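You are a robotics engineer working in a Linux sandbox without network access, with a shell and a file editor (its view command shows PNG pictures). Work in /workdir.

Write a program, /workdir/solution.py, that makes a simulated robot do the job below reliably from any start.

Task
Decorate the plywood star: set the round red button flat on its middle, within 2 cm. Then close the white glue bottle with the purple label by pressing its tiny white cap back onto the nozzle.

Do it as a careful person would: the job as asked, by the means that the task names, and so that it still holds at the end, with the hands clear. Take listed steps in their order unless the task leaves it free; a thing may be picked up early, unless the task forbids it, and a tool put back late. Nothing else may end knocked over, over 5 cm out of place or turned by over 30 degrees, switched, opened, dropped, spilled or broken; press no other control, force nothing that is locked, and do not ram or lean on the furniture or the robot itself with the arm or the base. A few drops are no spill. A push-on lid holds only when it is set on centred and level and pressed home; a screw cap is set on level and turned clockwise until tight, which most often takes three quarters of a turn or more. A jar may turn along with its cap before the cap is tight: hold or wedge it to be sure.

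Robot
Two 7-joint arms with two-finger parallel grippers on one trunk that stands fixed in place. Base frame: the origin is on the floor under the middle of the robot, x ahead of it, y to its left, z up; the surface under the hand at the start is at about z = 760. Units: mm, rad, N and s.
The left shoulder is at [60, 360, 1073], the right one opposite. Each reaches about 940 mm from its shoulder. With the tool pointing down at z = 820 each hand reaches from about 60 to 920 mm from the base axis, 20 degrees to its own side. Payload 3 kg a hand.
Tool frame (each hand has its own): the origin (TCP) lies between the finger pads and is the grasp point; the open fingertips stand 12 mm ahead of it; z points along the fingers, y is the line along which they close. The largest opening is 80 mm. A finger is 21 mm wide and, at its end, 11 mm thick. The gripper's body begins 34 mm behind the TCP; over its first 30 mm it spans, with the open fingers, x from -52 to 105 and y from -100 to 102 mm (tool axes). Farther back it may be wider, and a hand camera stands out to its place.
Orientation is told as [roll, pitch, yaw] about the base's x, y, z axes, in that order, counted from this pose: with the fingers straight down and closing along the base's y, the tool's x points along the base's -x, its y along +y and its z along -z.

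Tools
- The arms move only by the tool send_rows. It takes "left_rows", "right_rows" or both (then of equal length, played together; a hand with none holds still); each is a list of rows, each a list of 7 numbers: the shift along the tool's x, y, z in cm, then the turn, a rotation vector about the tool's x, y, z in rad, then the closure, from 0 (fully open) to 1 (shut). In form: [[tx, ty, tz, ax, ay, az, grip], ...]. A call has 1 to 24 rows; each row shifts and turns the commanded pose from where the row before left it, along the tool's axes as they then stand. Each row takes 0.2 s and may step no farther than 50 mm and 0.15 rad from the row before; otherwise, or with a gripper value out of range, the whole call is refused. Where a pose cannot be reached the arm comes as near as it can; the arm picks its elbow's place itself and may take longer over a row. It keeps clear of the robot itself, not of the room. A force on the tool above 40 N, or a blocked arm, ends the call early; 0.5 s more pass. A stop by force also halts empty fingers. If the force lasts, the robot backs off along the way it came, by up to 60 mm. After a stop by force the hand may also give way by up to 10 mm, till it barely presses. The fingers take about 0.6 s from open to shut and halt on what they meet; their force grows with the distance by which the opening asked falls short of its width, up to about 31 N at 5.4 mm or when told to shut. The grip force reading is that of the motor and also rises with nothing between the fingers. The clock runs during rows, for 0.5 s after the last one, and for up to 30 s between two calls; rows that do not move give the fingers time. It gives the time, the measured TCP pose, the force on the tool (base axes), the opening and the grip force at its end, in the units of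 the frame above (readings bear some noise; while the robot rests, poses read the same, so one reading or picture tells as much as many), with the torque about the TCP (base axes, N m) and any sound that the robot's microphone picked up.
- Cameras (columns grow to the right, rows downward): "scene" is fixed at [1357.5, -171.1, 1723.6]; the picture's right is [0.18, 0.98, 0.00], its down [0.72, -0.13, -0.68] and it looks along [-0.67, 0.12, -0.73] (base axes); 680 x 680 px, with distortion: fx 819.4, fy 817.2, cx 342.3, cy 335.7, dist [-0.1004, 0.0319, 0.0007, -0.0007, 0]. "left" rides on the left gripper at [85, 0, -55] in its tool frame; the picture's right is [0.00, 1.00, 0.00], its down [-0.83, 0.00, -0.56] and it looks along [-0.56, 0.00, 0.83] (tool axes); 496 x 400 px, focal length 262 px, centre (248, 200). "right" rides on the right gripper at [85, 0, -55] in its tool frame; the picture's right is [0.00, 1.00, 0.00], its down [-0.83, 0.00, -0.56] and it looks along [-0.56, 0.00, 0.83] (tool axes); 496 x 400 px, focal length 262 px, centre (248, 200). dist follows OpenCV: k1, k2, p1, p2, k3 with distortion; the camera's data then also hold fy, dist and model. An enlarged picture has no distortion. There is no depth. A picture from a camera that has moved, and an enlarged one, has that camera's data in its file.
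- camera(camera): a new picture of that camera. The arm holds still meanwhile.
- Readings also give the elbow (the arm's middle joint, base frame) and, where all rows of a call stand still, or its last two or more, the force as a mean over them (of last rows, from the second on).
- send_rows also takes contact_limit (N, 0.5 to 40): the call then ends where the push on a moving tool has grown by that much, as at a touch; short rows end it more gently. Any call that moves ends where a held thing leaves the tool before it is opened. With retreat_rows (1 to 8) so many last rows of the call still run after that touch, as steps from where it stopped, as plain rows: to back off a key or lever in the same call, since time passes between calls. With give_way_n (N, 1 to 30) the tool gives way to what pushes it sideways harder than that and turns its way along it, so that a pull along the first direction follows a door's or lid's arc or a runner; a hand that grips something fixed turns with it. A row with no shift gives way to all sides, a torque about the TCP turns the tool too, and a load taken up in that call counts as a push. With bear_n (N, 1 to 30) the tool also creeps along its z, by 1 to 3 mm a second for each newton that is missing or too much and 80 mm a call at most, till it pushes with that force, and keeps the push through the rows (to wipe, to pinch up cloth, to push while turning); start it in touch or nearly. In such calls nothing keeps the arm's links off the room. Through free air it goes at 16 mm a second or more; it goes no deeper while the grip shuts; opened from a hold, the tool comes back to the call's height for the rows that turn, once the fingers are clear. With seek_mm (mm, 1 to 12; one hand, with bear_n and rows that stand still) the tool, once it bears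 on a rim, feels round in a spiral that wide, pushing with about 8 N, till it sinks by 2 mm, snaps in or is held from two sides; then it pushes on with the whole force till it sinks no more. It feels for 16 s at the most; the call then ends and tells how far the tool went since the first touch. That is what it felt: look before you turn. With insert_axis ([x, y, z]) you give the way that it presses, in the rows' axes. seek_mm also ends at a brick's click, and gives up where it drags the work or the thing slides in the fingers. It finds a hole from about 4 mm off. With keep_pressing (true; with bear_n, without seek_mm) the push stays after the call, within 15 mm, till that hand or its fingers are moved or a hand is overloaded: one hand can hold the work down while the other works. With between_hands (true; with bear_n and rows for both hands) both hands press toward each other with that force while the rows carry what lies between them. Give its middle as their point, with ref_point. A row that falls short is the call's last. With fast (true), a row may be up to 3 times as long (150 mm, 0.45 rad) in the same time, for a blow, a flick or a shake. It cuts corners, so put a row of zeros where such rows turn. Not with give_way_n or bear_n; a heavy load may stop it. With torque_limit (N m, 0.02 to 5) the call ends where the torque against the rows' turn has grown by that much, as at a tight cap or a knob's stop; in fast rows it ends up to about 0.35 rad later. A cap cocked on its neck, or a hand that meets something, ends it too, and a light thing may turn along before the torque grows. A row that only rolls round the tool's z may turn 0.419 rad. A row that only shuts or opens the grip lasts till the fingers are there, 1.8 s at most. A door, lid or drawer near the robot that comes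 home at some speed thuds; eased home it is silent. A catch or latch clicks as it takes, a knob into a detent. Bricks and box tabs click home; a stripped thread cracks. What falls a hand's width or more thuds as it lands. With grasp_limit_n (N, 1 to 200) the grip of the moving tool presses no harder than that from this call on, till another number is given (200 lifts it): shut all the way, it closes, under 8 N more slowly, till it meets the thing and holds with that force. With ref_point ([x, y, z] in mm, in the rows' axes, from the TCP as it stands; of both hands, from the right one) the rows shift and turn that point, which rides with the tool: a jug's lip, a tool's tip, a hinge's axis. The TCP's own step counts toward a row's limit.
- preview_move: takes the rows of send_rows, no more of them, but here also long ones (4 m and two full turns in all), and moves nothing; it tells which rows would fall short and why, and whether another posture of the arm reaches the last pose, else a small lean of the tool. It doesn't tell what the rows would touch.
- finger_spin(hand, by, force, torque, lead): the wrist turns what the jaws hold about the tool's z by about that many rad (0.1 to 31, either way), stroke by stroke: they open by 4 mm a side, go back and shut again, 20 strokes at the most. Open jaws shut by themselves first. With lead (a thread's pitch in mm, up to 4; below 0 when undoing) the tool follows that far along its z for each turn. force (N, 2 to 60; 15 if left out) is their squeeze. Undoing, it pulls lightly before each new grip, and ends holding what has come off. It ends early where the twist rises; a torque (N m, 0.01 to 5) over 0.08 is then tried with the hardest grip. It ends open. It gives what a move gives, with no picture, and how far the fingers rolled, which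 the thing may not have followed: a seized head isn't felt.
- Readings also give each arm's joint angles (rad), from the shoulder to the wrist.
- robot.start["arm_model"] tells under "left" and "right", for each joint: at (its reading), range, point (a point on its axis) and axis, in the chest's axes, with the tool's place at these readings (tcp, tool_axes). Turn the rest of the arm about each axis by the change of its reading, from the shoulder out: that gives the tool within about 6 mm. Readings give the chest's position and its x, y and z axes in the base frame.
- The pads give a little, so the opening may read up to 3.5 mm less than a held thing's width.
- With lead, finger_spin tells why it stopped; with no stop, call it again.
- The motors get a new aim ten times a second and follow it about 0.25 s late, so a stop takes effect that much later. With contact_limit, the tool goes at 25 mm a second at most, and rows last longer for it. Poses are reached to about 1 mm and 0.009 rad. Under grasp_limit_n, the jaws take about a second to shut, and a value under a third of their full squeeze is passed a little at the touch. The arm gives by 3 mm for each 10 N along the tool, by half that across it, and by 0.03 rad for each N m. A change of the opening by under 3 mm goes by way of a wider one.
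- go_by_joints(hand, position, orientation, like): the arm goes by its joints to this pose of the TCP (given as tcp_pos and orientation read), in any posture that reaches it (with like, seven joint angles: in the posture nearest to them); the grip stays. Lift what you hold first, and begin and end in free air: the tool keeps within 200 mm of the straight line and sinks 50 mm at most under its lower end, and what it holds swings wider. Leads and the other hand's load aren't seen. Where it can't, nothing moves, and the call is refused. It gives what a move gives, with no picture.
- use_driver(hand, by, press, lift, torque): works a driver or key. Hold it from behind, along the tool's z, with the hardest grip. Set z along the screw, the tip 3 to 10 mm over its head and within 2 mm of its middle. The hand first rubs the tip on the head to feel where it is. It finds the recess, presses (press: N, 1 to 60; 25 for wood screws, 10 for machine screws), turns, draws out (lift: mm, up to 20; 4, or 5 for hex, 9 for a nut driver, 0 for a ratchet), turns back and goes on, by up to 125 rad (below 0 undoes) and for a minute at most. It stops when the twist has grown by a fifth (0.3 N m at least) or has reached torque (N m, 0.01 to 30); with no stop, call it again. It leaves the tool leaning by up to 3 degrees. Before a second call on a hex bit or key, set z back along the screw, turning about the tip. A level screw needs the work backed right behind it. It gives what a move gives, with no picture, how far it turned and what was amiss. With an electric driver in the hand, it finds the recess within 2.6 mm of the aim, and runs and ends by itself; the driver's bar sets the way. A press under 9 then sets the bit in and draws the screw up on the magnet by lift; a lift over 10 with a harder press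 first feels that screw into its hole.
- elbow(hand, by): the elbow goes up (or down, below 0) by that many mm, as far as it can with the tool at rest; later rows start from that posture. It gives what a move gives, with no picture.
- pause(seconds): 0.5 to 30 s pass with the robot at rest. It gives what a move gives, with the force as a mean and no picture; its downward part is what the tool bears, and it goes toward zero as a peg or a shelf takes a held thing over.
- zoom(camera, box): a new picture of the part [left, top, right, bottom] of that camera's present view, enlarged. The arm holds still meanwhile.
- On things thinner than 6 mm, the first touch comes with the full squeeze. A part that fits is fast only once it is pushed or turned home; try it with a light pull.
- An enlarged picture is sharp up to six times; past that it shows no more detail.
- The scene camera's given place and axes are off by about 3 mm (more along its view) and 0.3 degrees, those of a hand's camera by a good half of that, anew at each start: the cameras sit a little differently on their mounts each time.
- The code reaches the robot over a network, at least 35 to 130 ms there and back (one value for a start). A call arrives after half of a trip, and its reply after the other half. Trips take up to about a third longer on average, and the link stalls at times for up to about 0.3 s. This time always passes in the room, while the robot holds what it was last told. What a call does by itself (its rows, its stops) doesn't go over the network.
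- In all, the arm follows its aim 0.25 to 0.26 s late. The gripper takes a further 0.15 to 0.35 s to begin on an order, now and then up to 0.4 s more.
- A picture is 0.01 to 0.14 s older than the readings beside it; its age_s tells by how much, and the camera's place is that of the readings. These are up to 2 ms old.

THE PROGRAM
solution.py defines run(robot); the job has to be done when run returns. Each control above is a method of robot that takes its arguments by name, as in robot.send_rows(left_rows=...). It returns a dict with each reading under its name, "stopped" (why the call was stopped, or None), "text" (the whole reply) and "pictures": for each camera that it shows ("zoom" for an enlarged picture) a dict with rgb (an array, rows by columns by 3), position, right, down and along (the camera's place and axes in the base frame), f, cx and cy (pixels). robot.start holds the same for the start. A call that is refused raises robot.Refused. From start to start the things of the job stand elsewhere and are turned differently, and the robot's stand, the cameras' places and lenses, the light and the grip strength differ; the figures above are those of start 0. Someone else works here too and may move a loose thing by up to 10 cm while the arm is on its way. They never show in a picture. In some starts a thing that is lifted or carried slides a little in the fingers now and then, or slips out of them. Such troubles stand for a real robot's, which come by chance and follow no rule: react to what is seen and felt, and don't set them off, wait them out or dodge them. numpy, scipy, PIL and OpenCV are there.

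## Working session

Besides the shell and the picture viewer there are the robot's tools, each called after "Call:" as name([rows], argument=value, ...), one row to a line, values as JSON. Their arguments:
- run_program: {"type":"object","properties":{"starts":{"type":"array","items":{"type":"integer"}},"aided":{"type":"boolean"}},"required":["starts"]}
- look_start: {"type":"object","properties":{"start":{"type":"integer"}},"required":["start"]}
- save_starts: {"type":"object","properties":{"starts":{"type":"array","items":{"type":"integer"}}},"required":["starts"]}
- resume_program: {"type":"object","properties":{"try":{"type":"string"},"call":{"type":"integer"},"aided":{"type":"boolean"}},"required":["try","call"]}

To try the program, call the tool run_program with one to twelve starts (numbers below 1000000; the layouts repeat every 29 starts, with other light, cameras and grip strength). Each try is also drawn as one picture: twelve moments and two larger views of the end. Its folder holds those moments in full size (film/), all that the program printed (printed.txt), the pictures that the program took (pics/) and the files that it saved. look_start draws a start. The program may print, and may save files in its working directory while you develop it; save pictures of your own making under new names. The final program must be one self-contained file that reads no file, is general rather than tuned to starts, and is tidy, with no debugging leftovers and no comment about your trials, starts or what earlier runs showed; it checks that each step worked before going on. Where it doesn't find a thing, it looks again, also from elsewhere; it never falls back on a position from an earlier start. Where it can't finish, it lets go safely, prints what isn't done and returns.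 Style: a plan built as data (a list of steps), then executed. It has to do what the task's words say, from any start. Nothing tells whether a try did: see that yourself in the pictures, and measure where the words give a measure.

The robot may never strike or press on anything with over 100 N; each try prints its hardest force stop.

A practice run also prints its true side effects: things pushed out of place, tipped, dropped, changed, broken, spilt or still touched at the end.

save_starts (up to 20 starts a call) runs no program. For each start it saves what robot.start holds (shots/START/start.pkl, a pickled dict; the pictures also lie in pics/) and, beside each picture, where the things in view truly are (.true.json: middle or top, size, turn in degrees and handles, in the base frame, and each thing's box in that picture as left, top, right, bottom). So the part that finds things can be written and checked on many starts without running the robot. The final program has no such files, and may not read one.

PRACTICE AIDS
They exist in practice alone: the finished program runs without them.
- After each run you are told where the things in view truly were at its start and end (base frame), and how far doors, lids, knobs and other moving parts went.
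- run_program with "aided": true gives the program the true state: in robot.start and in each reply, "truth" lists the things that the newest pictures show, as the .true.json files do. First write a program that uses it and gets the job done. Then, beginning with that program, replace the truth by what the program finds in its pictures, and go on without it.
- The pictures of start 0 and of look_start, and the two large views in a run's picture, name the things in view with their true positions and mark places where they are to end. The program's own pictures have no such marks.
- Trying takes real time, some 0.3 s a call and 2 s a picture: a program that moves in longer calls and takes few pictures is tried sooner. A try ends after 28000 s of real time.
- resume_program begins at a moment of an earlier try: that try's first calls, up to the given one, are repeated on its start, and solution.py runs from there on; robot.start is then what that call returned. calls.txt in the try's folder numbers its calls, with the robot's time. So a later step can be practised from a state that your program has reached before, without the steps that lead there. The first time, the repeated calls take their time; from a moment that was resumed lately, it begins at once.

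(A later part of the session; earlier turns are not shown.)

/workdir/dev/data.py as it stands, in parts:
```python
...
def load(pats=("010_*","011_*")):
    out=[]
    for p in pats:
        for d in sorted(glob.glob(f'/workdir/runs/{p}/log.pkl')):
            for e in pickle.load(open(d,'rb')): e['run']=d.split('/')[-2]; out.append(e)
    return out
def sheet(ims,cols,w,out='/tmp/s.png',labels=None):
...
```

View /tmp/s.png

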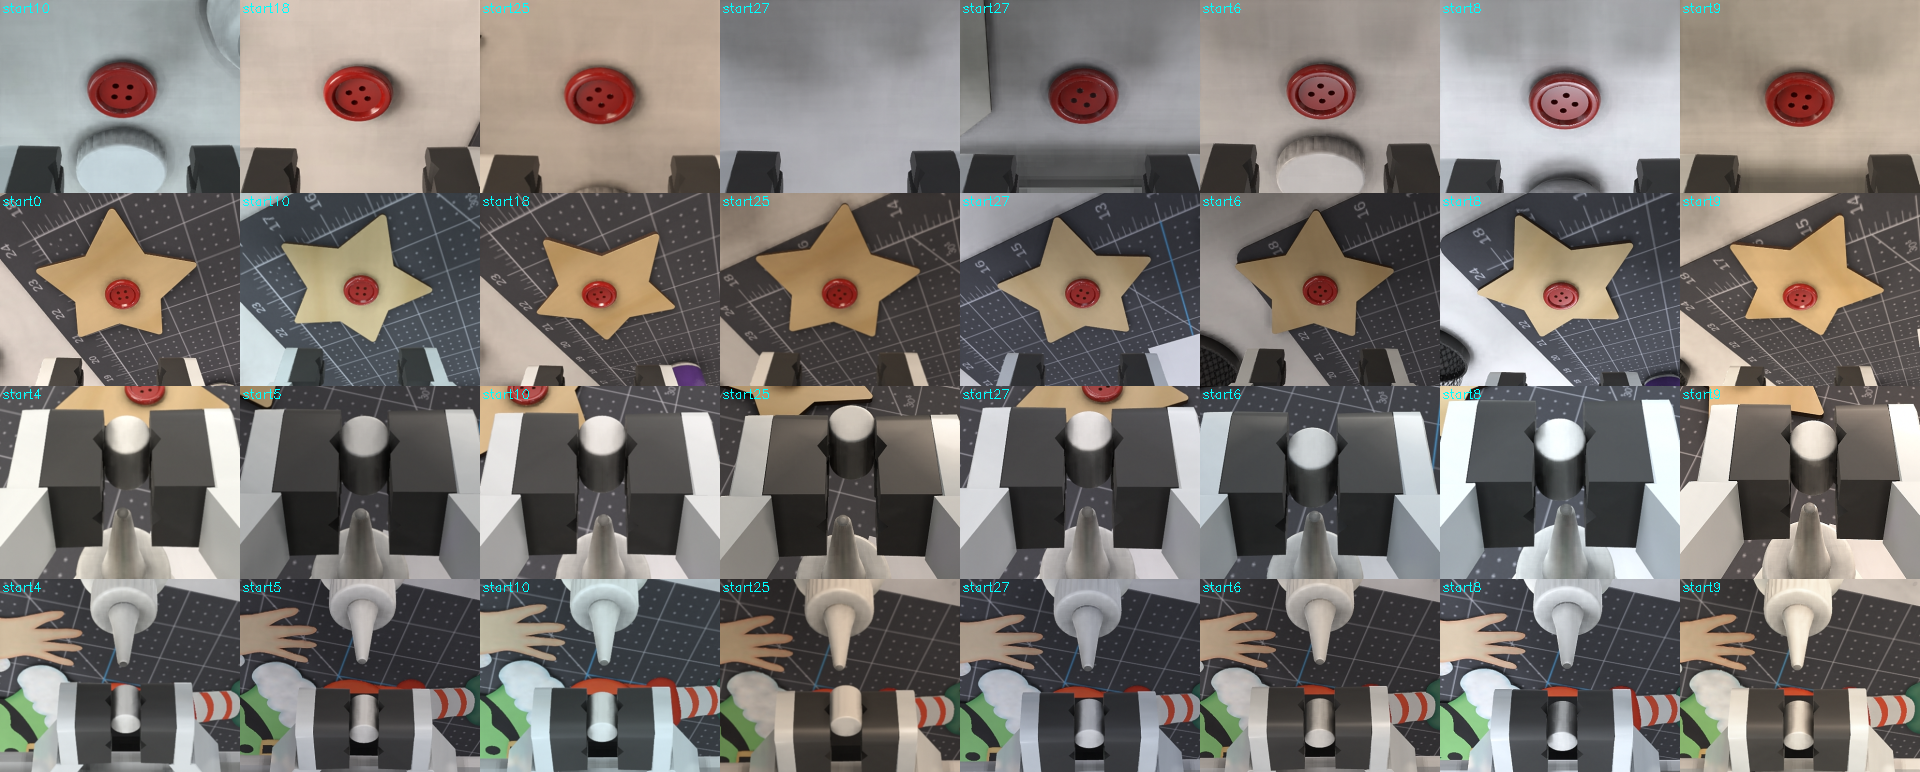

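```bash
cd /workdir; ls; ls dev runs; cat dev/motion.py; cat dev/gather.py; cat dev/data.py
```

```text
dev
pics
runs
shots
solution.py
start0
dev:
base.py
data.py
gather.py
kin.py
motion.py
p.sh
prof.py
sheet.py

runs:
003_start0
004_start0
005_start0
006_start0
007_start0
008_start1
008_start2
008_start3
009_start1
010_start4
010_start5
011_start0
011_start10
011_start18
011_start25
011_start27
011_start6
011_start8
011_start9
import math
import numpy as np
import cv2
from scipy.spatial.transform import Rotation

TABLE_Z = 760.0
UP = np.array([0.0, 0.0, 1.0])
TOOL_DOWN = np.diag([-1.0, 1.0, -1.0])
CAMERA_IN_TOOL = np.array([85.0, 0.0, -55.0])
SIGHT_IN_TOOL = np.array([-0.563, 0.0, 0.826])


def heading(degrees):
    a = math.radians(degrees)
    return np.array([math.cos(a), math.sin(a), 0.0])


def at_height(point, z):
    return np.array([point[0], point[1], z], float)


def tool_frame(yaw, lean=0.0):
    """Tool axes: turned by yaw about the vertical, fingers swung by lean towards that heading."""
    return Rotation.from_euler("yz", [-lean, yaw], degrees=True).as_matrix() @ TOOL_DOWN


class Arm:
    def __init__(self, robot, name):
        self.robot, self.name = robot, name
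        self.reply = robot.start
        self.closure = 0.0
        self.yaw = 0.0
        self._adopt_measured_pose()

    @property
    def position(self):
        return np.array(self.reply[self.name + "_tcp_pos"], float)

    @property
    def axes(self):
        return Rotation.from_euler("xyz", self.reply[self.name + "_orientation"]).as_matrix() @ TOOL_DOWN

    @property
    def width(self):
        return self.reply[self.name + "_grip_width"]

    def _adopt_measured_pose(self):
        self.aim, self.aim_axes = self.position, self.axes
        yaw = math.degrees(math.atan2(-self.aim_axes[0, 1], self.aim_axes[1, 1]))
        self.yaw += (yaw - self.yaw + 180) % 360 - 180
        self.lean = math.degrees(math.atan2(self.aim_axes[:, 2] @ heading(self.yaw), -self.aim_axes[2, 2]))

    def _send(self, rows, **options):
        rows = [[float(v) for v in row] for row in rows]
        self.reply = self.robot.send_rows(**{self.name + "_rows": rows}, **options)
        return self.reply["stopped"]

    def move(self, goal, yaw=None, lean=None, step=35.0, touch=None):
        goal = np.array(goal, float)
        start, yaw0, lean0 = self.aim, self.yaw, self.lean
        yaw = yaw0 if yaw is None else yaw
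        lean = lean0 if lean is None else lean
        count = max(1, math.ceil(np.linalg.norm(goal - start) / step),
                    math.ceil(math.hypot(yaw - yaw0, lean - lean0) / 7.0))
        options = {} if touch is None else {"contact_limit": float(touch)}
        for first in range(0, count, 24):
            rows, begin = [], (self.yaw, self.lean)
            for i in range(first + 1, min(first + 24, count) + 1):
                share = i / count
                self.yaw, self.lean = yaw0 + share * (yaw - yaw0), lean0 + share * (lean - lean0)
                point, axes = start + share * (goal - start), tool_frame(self.yaw, self.lean)
                turn = Rotation.from_matrix(self.aim_axes.T @ axes).as_rotvec()
                rows.append([*(self.aim_axes.T @ (point - self.aim) / 10), *turn, self.closure])
                self.aim, self.aim_axes = point, axes
            stopped = self._send(rows, **options)
            if stopped and "as much as was asked" in stopped:
                way = (goal - start) / np.linalg.norm(goal - start)
                self.aim = start + way * ((self.position - start) @ way)
                return "touched"
            slant = Rotation.from_matrix(self.aim_axes.T @ self.axes).magnitude()
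            if stopped or np.linalg.norm(self.position - self.aim) > 8 or slant > 0.06:
                print("STOP", self.name, stopped, self.position, self.aim.round(), round(slant, 3), self.reply["clock"], self.reply["text"].split("\n")[-1])
                self.yaw = (begin[0] + self.yaw) / 2
                self._adopt_measured_pose()
                return "lost" if stopped and "left the tool" in stopped else "blocked"
        return "arrived"

    def jaws(self, width, **options):
        self.closure = 1 - width / 80
        self._send([[0, 0, 0, 0, 0, 0, self.closure]], **options)

    def look_at(self, point, yaw, lean, distance):
        axes = tool_frame(yaw, lean)
        return self.move(point - axes @ (distance * SIGHT_IN_TOOL + CAMERA_IN_TOOL), yaw, lean)
import pickle
LOG = []
TRUTH = {}
def note(r):
    for t in r.get("truth", []): TRUTH[t["name"]] = t
def tp(n): return np.array(TRUTH[n]["centre"], float)
def shot(robot, arms, tag, cam, P=None, half=None):
    if P is None:
        r = robot.camera(camera=cam); pic = r["pictures"][cam]
    else:
        if cam == "scene":
            s = robot.start["pictures"]["scene"]; d = P - s["position"]; d = np.array([d @ s["right"], d @ s["down"], d @ s["along"]]); f, cx, cy, W, H = s["f"], s["cx"], s["cy"], 680, 680
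        else:
            a = arms[cam]; d = a.axes.T @ (P - a.position) - CAMERA_IN_TOOL
            d = np.array([d[1], d @ [-0.826, 0, -0.563], d @ SIGHT_IN_TOOL]); s = robot.start["pictures"][cam]; f, cx, cy, W, H = s["f"], s["cx"], s["cy"], 496, 400
        hh = min(half * f / d[2], H / 2)
        u = np.clip(cx + f * d[0] / d[2], hh, W - hh); v = np.clip(cy + f * d[1] / d[2], hh, H - hh)
        r = robot.zoom(camera=cam, box=[int(u - hh), int(v - hh), int(u + hh), int(v + hh)]); pic = r["pictures"]["zoom"]
    old = dict(TRUTH); note(r)
    for n in ("button", "plywood star", "glue bottle", "glue cap", "stud pot", "stud pot lid", "pen pot", "tweezers", "pick-up tool"):
        if n in old and n in TRUTH and np.abs(np.array(old[n]["centre"]) - TRUTH[n]["centre"]).max() > 5 and tag not in ("carry", "cap_up", "parked", "hover_l", "placed", "star_look", "star_hover", "near_l", "capped_r"): print("moved", tag, n, old[n]["centre"], TRUTH[n]["centre"], TRUTH[n].get("tilt"))
    LOG.append(dict(tag=tag, cam=cam, pic=pic, truth=dict(TRUTH), pose={k: (a.position, a.axes, a.width) for k, a in arms.items()}))
def intool(a, n): return (a.axes.T @ (tp(n) - a.position)).round(1)
def job(robot):
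    L, R = Arm(robot, "left"), Arm(robot, "right"); arms = {"left": L, "right": R}
    S = lambda *a: shot(robot, arms, *a)
    note(robot.start); homeL = L.aim.copy()
    S("scene_bottle", "scene", tp("glue bottle") - [0, 0, 30], 130)
    for p in ([560, -150, 1040], [560, -90, 1040], [620, -150, 1040]):
        R.move(p, 0, -8); S("survey", "right")
    R.look_at(tp("button"), 0, -15, 230); S("button_look", "right", tp("button"), 70)
    R.jaws(32)
    for k in range(3):
        b = tp("button")
        c = [np.hypot(*(tp(n) - b)[:2]) if n in TRUTH else 999 for n in ("stud pot", "stud pot lid")]
        yaw = 0
        if min(c) < 70:
            d = tp(("stud pot", "stud pot lid")[int(np.argmin(c))]) - b; yaw = (np.degrees(np.arctan2(d[1], d[0])) + 90) % 180 - 90
        R.move(at_height(b, 830), yaw, 0); R.move(at_height(b, 800)); S("button_hover", "right", b, 30)
        if np.linalg.norm(tp("button") - b) > 3: R.move(at_height(b, 860)); S("x", "right"); continue
        R.move(at_height(b, 780), step=10); R.move(at_height(b, 768), step=1.5, touch=3); R.move(R.aim + 0.4 * UP)
        R.jaws(0, grasp_limit_n=12); w = R.width
        res = R.move(at_height(b, 900), step=20); S("carry", "right", R.position - 10 * UP, 25)
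        print("button", w, R.width, intool(R, "button"), TRUTH["button"]["tilt"])
        if R.width > 15: break
        R.jaws(32); S("x", "right")
    st = tp("plywood star"); R.move(at_height(st - [40, 0, 0], 930), 0, 0); S("star_look", "right", st, 80); st = tp("plywood star")
    lean = 12 if np.hypot(st[0] - 60, st[1] + 360) > 780 else 0
    R.move(at_height(st, 910), 65, lean); R.move(at_height(st, 830), step=15); S("star_hover", "right", st, 60)
    R.move(at_height(st, 785), step=10); res = R.move(at_height(st, 770), step=1.5, touch=2)
    print("place", res, R.position, R.width); R.jaws(32); R.move(at_height(st, 830), step=15); S("placed", "right", st, 60)
    print("placed", tp("button"), TRUTH["button"]["tilt"], tp("plywood star"))
    R.move(at_height(st, 930)); R.move([560, -200, 1000], 0, 0)
    bot = tp("glue bottle")
    L.move(at_height(bot + [-30, 60, 0], 1000), -70, 0); S("bottle_far", "left"); bot = tp("glue bottle")
    L.move(at_height(bot, 940), -160, 0); S("bottle_look", "left", bot, 90); S("cap_first", "left", tp("glue cap"), 30)
    L.jaws(45); bot = tp("glue bottle"); L.move(at_height(bot, 905)); S("bottle_hover", "left", bot + 40 * UP, 35)
    bot = tp("glue bottle"); L.move(at_height(bot, 862), step=10); L.jaws(0, grasp_limit_n=15); L.move(L.aim + 4 * UP, step=2)
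    new = bot + 72 * heading(200); L.move(at_height(new, 866), step=10); L.move(at_height(new, 858), step=1, touch=2); L.jaws(45)
    L.move(at_height(new, 930), step=15); S("parked", "left")
    print("parked", tp("glue bottle"), TRUTH["glue bottle"]["tilt"])
    cap = tp("glue cap"); L.move(at_height(cap, 930)); L.jaws(18); L.move(at_height(cap, 810)); S("cap_hover", "left", cap, 22)
    L.move(at_height(cap, 780), step=10); L.move(at_height(cap, 771), step=1, touch=3); L.jaws(0, grasp_limit_n=12)
    L.move(at_height(cap, 790), step=8); S("cap_up", "left", L.position - 6 * UP, 14); print("cap", intool(L, "glue cap"), L.width, L.reply["left_grip_force"])
    tip = at_height(tp("glue bottle"), 884)
    ok = L.move(at_height(cap, 950), step=20) == "arrived" and L.move(at_height(tip + 60 * heading(105), 950), 30, 0) == "arrived" and L.move(L.aim, 65, -20) == "arrived" and L.move(L.aim, 105, -90) == "arrived"
    if not ok or L.width < 5:
        robot.pause(seconds=2); S("lost", "scene", tip - 122 * UP, 150); S("lost", "left"); print("cap lost", TRUTH["glue cap"]); return
    print(L.reply["left_joint angles"])
    L.move(tip + 20 * UP + 7 * heading(105), step=15)
    R.move([560, -150, 1000], 90, 0); R.look_at(tip + 8 * UP, 105, 15, 200)
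    S("hover_l", "left", tip + 10 * UP, 18); S("hover_r", "right", tip + 4 * UP, 28); print("cap", intool(L, "glue cap"), TRUTH["glue cap"]["tilt"], L.width)
    L.move(L.aim + [*(tp("glue bottle") - tp("glue cap"))[:2], 892 - tp("glue cap")[2]], step=5)
    S("near_l", "left", tip + 6 * UP, 18); S("near_r", "right", tip, 28); z0 = L.position[2] - tp("glue cap")[2]
    print("touch", L.move(L.aim - 14 * UP, step=1, touch=2.5), L.position[2] - z0)
    L.jaws(0, grasp_limit_n=25)
    for f in (10, 14, 18, 24):
        L.move(L.aim - 10 * UP, step=0.5, touch=f); heard = [l for l in L.reply["text"].split("\n") if "heard" in l]
        print("press", f, (L.position[2] - z0).round(1), heard, L.reply.get("heard"), L.reply["left_grip_force"])
        if heard: break
    L.jaws(30); L.move(L.aim + 40 * heading(105), step=10); S("capped_r", "right", tip - 5 * UP, 28)
    print("end", tp("glue cap"), TRUTH["glue cap"]["tilt"], tp("glue bottle"))
def run(robot):
    try: job(robot)
    finally: pickle.dump(LOG, open("log.pkl", "wb"))
import pickle, glob, numpy as np, cv2
def load(pats=("010_*","011_*")):
    out=[]
    for p in pats:
        for d in sorted(glob.glob(f'/workdir/runs/{p}/log.pkl')):
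            for e in pickle.load(open(d,'rb')): e['run']=d.split('/')[-2]; out.append(e)
    return out
def sheet(ims,cols,w,out='/tmp/s.png',labels=None):
    h=max(int(i.shape[0]*w/i.shape[1]) for i in ims); rows=(len(ims)+cols-1)//cols
    W=np.zeros((rows*h,cols*w,3),np.uint8)
    for k,i in enumerate(ims):
        if i.ndim==2: i=np.dstack([i]*3)
        i=cv2.resize(np.ascontiguousarray(i),(w,int(i.shape[0]*w/i.shape[1])),interpolation=cv2.INTER_AREA)
        if labels: cv2.putText(i,str(labels[k]),(2,12),0,0.42,(0,255,255),1)
        W[k//cols*h:k//cols*h+i.shape[0],k%cols*w:k%cols*w+w]=i
    cv2.imwrite(out,W[...,::-1])
```

View /workdir/start0/pics/000_scene.png

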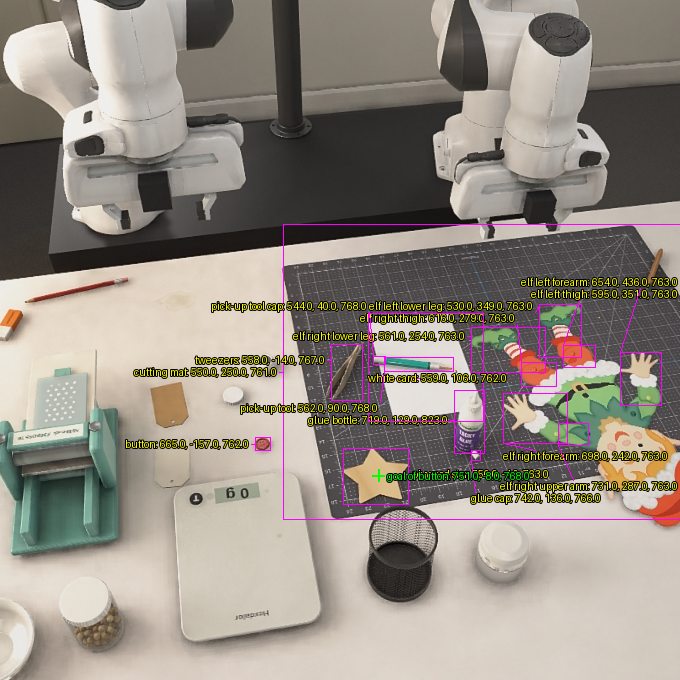

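```bash
cd /workdir; cat > /tmp/a.py <<'E'
import sys; sys.path.insert(0,'dev')
from data import *
D=load()
from collections import Counter
print(Counter(e['tag'] for e in D))
e=D[0]; print({k:(v if k!='rgb' else v.shape) for k,v in e['pic'].items()})
import pickle
s=pickle.load(open('shots/3/start.pkl','rb')); print(s.keys()); print({k:(v if k!='rgb' else v.shape) for k,v in s['pictures']['scene'].items()}); print({k:(v if k!='rgb' else v.shape) for k,v in s['pictures']['left'].items()})
print(e['truth'].keys()); print(e['truth']['glue cap'], e['truth']['glue bottle'], e['truth']['button'], e['truth']['plywood star'])
ims=[e['pic']['rgb'] for e in D if e['tag']=='survey'][::3]
sheet(ims,4,400)
E
python3 /tmp/a.py; head -c 1500 shots/3/pics/000_scene.true.json
```

```text
Counter({'survey': 30, 'button_hover': 12, 'scene_bottle': 10, 'button_look': 10, 'carry': 10, 'star_look': 10, 'star_hover': 10, 'placed': 10, 'bottle_far': 10, 'bottle_look': 10, 'cap_first': 10, 'bottle_hover': 10, 'parked': 10, 'cap_hover': 10, 'cap_up': 10, 'hover_l': 8, 'hover_r': 8, 'near_l': 8, 'near_r': 8, 'capped_r': 8, 'lost': 4, 'x': 2})
{'position': array([1320.7,  521. , 1551.8]), 'right': array([-0.5551,  0.8318,  0.    ]), 'down': array([ 0.4788,  0.3195, -0.8177]), 'along': array([-0.6802, -0.4539, -0.5756]), 'f': 2631.1, 'cx': 320.9, 'cy': -197.7, 'age_s': 0.03, 'rgb': (680, 680, 3)}
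dict_keys(['stopped', 'text', 'clock', 'left_tcp_pos', 'left_orientation', 'left_ft_force', 'left_ft_torque', 'left_grip_width', 'left_grip_force', 'left_joint angles', 'left_elbow', 'right_tcp_pos', 'right_orientation', 'right_ft_force', 'right_ft_torque', 'right_grip_width', 'right_grip_force', 'right_joint angles', 'right_elbow', 'chest position', 'chest axes', 'pictures', 'arm_model'])
{'position': array([1054.2,  429.7, 1444.2]), 'right': array([-0.5651,  0.825 ,  0.    ]), 'down': array([ 0.5208,  0.3568, -0.7755]), 'along': array([-0.6398, -0.4383, -0.6313]), 'f': 757.8, 'cx': 342.3, 'cy': 335.7, 'fy': 755.7, 'dist': array([-0.1004,  0.0319,  0.0007, -0.0007,  0.    ]), 'model': 'radial', 'age_s': 0.077, 'rgb': (680, 680, 3)}
{'position': array([ 442.7,  299.5, 1177.4]), 'right': array([ 5.e-04,  1.e+00, -9.e-04]), 'down': array([8.265e-01, 1.000e-04, 5.629e-01]), 'along': array([ 0.5629, -0.001 , -0.8265]), 'f': 262.3, 'cx': 248.0, 'cy': 200.0, 'age_s': 0.023, 'rgb': (400, 496, 3)}
dict_keys(['button', 'plywood star', 'glue bottle', 'elf right lower leg', 'cutting mat', 'elf right thigh', 'elf left thigh', 'elf left lower leg', 'elf right forearm', 'white card', 'pick-up tool', 'stud pot lid', 'elf right upper arm', 'postal scale tare button', 'gift tag', 'stud'])
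{"time_s": 0.0, "things": [{"name": "button", "centre": [459.0, -170.0, 762.0], "size": [22.0, 21.0, 4.0], "yaw": -125.0, "tilt": 0, "foot_top_z": [760.0, 764.0], "box": [221, 336, 236, 347]}, {"name": "plywood star", "centre": [751.0, -7.0, 763.0], "size": [92.0, 87.0, 3.0], "yaw": -94.0, "tilt": 0, "foot_top_z": [762.0, 765.0], "box": [131, 497, 213, 566]}, {"name": "glue bottle", "centre": [719.0, 129.0, 823.0], "size": [34.0, 34.0, 122.0], "yaw": 60.0, "tilt": 0, "foot_top_z": [762.0, 884.0], "box": [263, 502, 301, 591]}, {"name": "stud pot", "centre": [522.0, -134.0, 769.0], "size": [30.0, 30.0, 18.0], "yaw": -90.0, "tilt": 0, "foot_top_z": [760.0, 778.0], "box": [206, 359, 229, 382]}, {"name": "stud pot lid", "centre": [572.0, -189.0, 764.0], "size": [31.0, 31.0, 8.0], "yaw": -90.0, "tilt": 0, "foot_top_z": [760.0, 767.0], "box": [150, 370, 174, 389]}, {"name": "gift tag", "centre": [570.0, -285.0, 761.0], "size": [48.0, 80.0, 2.0], "yaw": -84.0, "tilt": 0, "foot_top_z": [760.0, 761.0], "box": [88, 332, 146, 375]}, {"name": "elf left lower leg", "centre": [530.0, 349.0, 763.0], "handles": [[491.0, 358.0, 763.0]], "moves": "turns", "axis": [0.0, 0.0, 1.0], "pivot": [582.0, 345.0, 763.0], "now": -0.0, "shut_open": [0.0, -45.0], "box": [513, 512, 612, 581]}, {"name": "elf right lower leg", "centre": [561.0, 254.0, 763.0], "handles": [[523.0, 228.0, 763.0]], "moves": "turns", "axis": [0.0, 0.0, 1.0], "pivot": [603.0, 273.0, 763.0], "now": 0.0, "shut_open": [0.0, 45.0], "boxTraceback (most recent call last):
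  File "/tmp/a.py", line 9, in <module>
    print(e['truth'].keys()); print(e['truth']['glue cap'], e['truth']['glue bottle'], e['truth']['button'], e['truth']['plywood star'])
                                    ~~~~~~~~~~^^^^^^^^^^^^
KeyError: 'glue cap'
```

View /tmp/s.png

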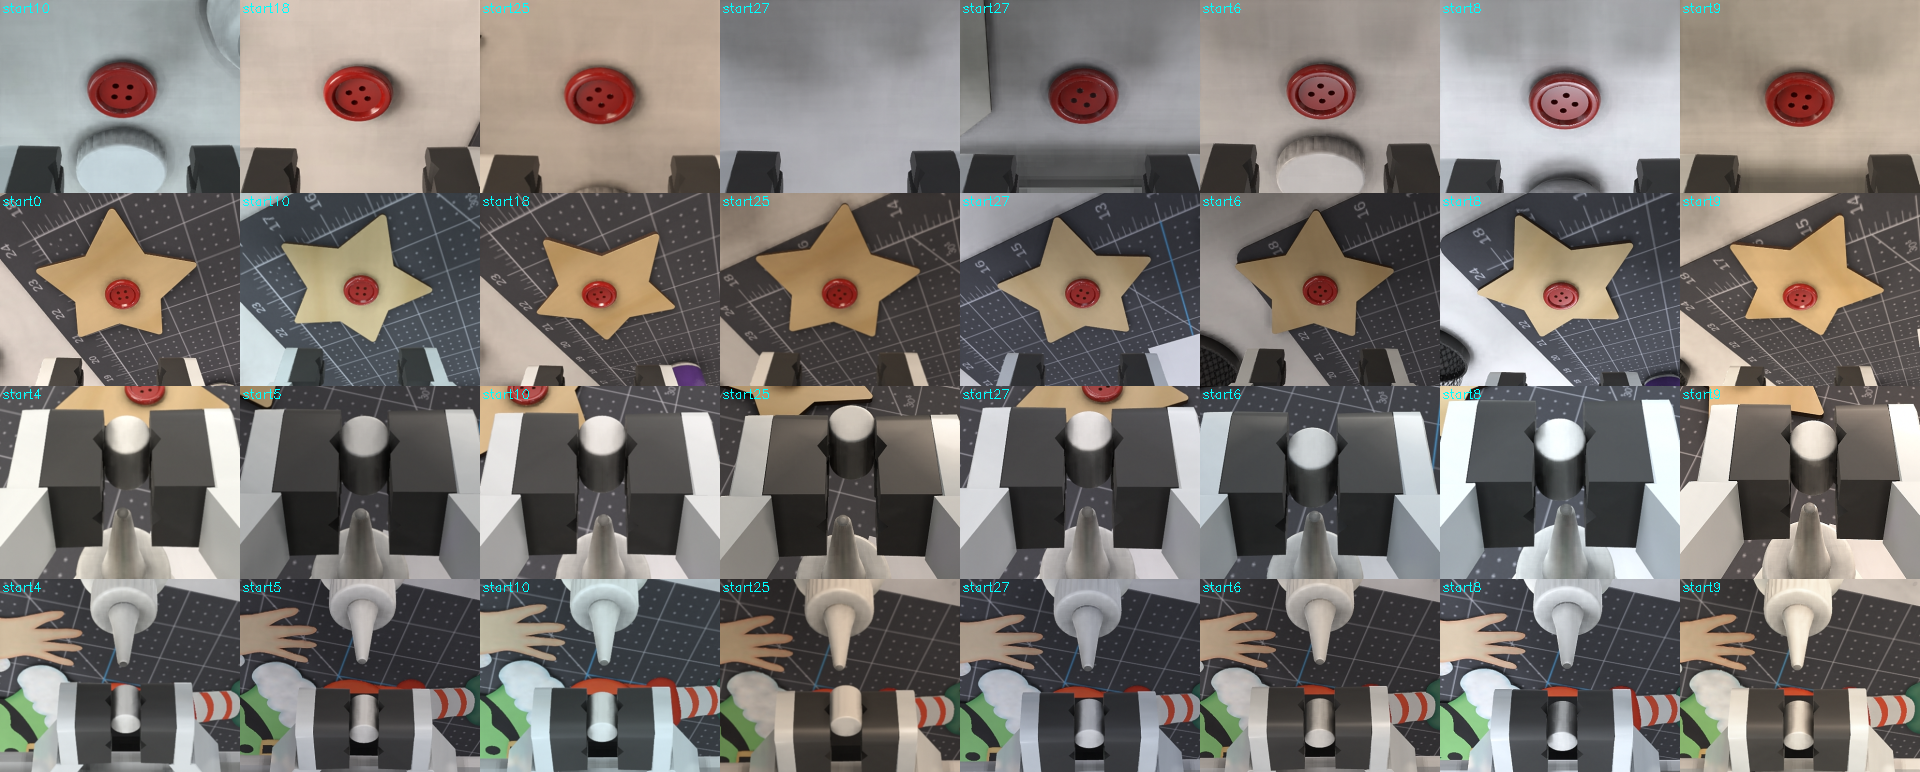

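```bash
cd /workdir; cat > /tmp/a.py <<'E'
import sys; sys.path.insert(0,'dev')
from data import *
D=load()
ims=[];lab=[]
for t in ('survey','bottle_far','bottle_look','cap_first','bottle_hover','parked','cap_hover','cap_up'):
    es=[e for e in D if e['tag']==t]
    if t=='survey': es=es[::3]
    for e in es[1:8:2]: ims.append(e['pic']['rgb']); lab.append(t+e['run'][3:])
sheet(ims[:16],4,420,labels=lab[:16]); sheet(ims[16:],4,420,labels=lab[16:],out='/tmp/s2.png')
e=[e for e in D if e['tag']=='cap_up'][0]
for n in ('glue cap','glue bottle','button','plywood star'): print(e['truth'][n])
E
python3 /tmp/a.py
```

```text
{'name': 'glue cap', 'centre': [742.0, 137.0, 782.0], 'size': [9.0, 9.0, 11.0], 'yaw': -70.0, 'tilt': 90, 'foot_top_z': [777.0, 786.0]}
{'name': 'glue bottle', 'centre': [652.0, 105.0, 823.0], 'size': [34.0, 34.0, 122.0], 'yaw': 60.0, 'tilt': 0, 'foot_top_z': [762.0, 884.0]}
{'name': 'button', 'centre': [679.0, -33.0, 767.0], 'size': [22.0, 21.0, 4.0], 'yaw': 29.0, 'tilt': 0, 'foot_top_z': [765.0, 769.0]}
{'name': 'plywood star', 'centre': [679.0, -33.0, 763.0], 'size': [92.0, 87.0, 3.0], 'yaw': 90.0, 'tilt': 0, 'foot_top_z': [762.0, 765.0]}
```

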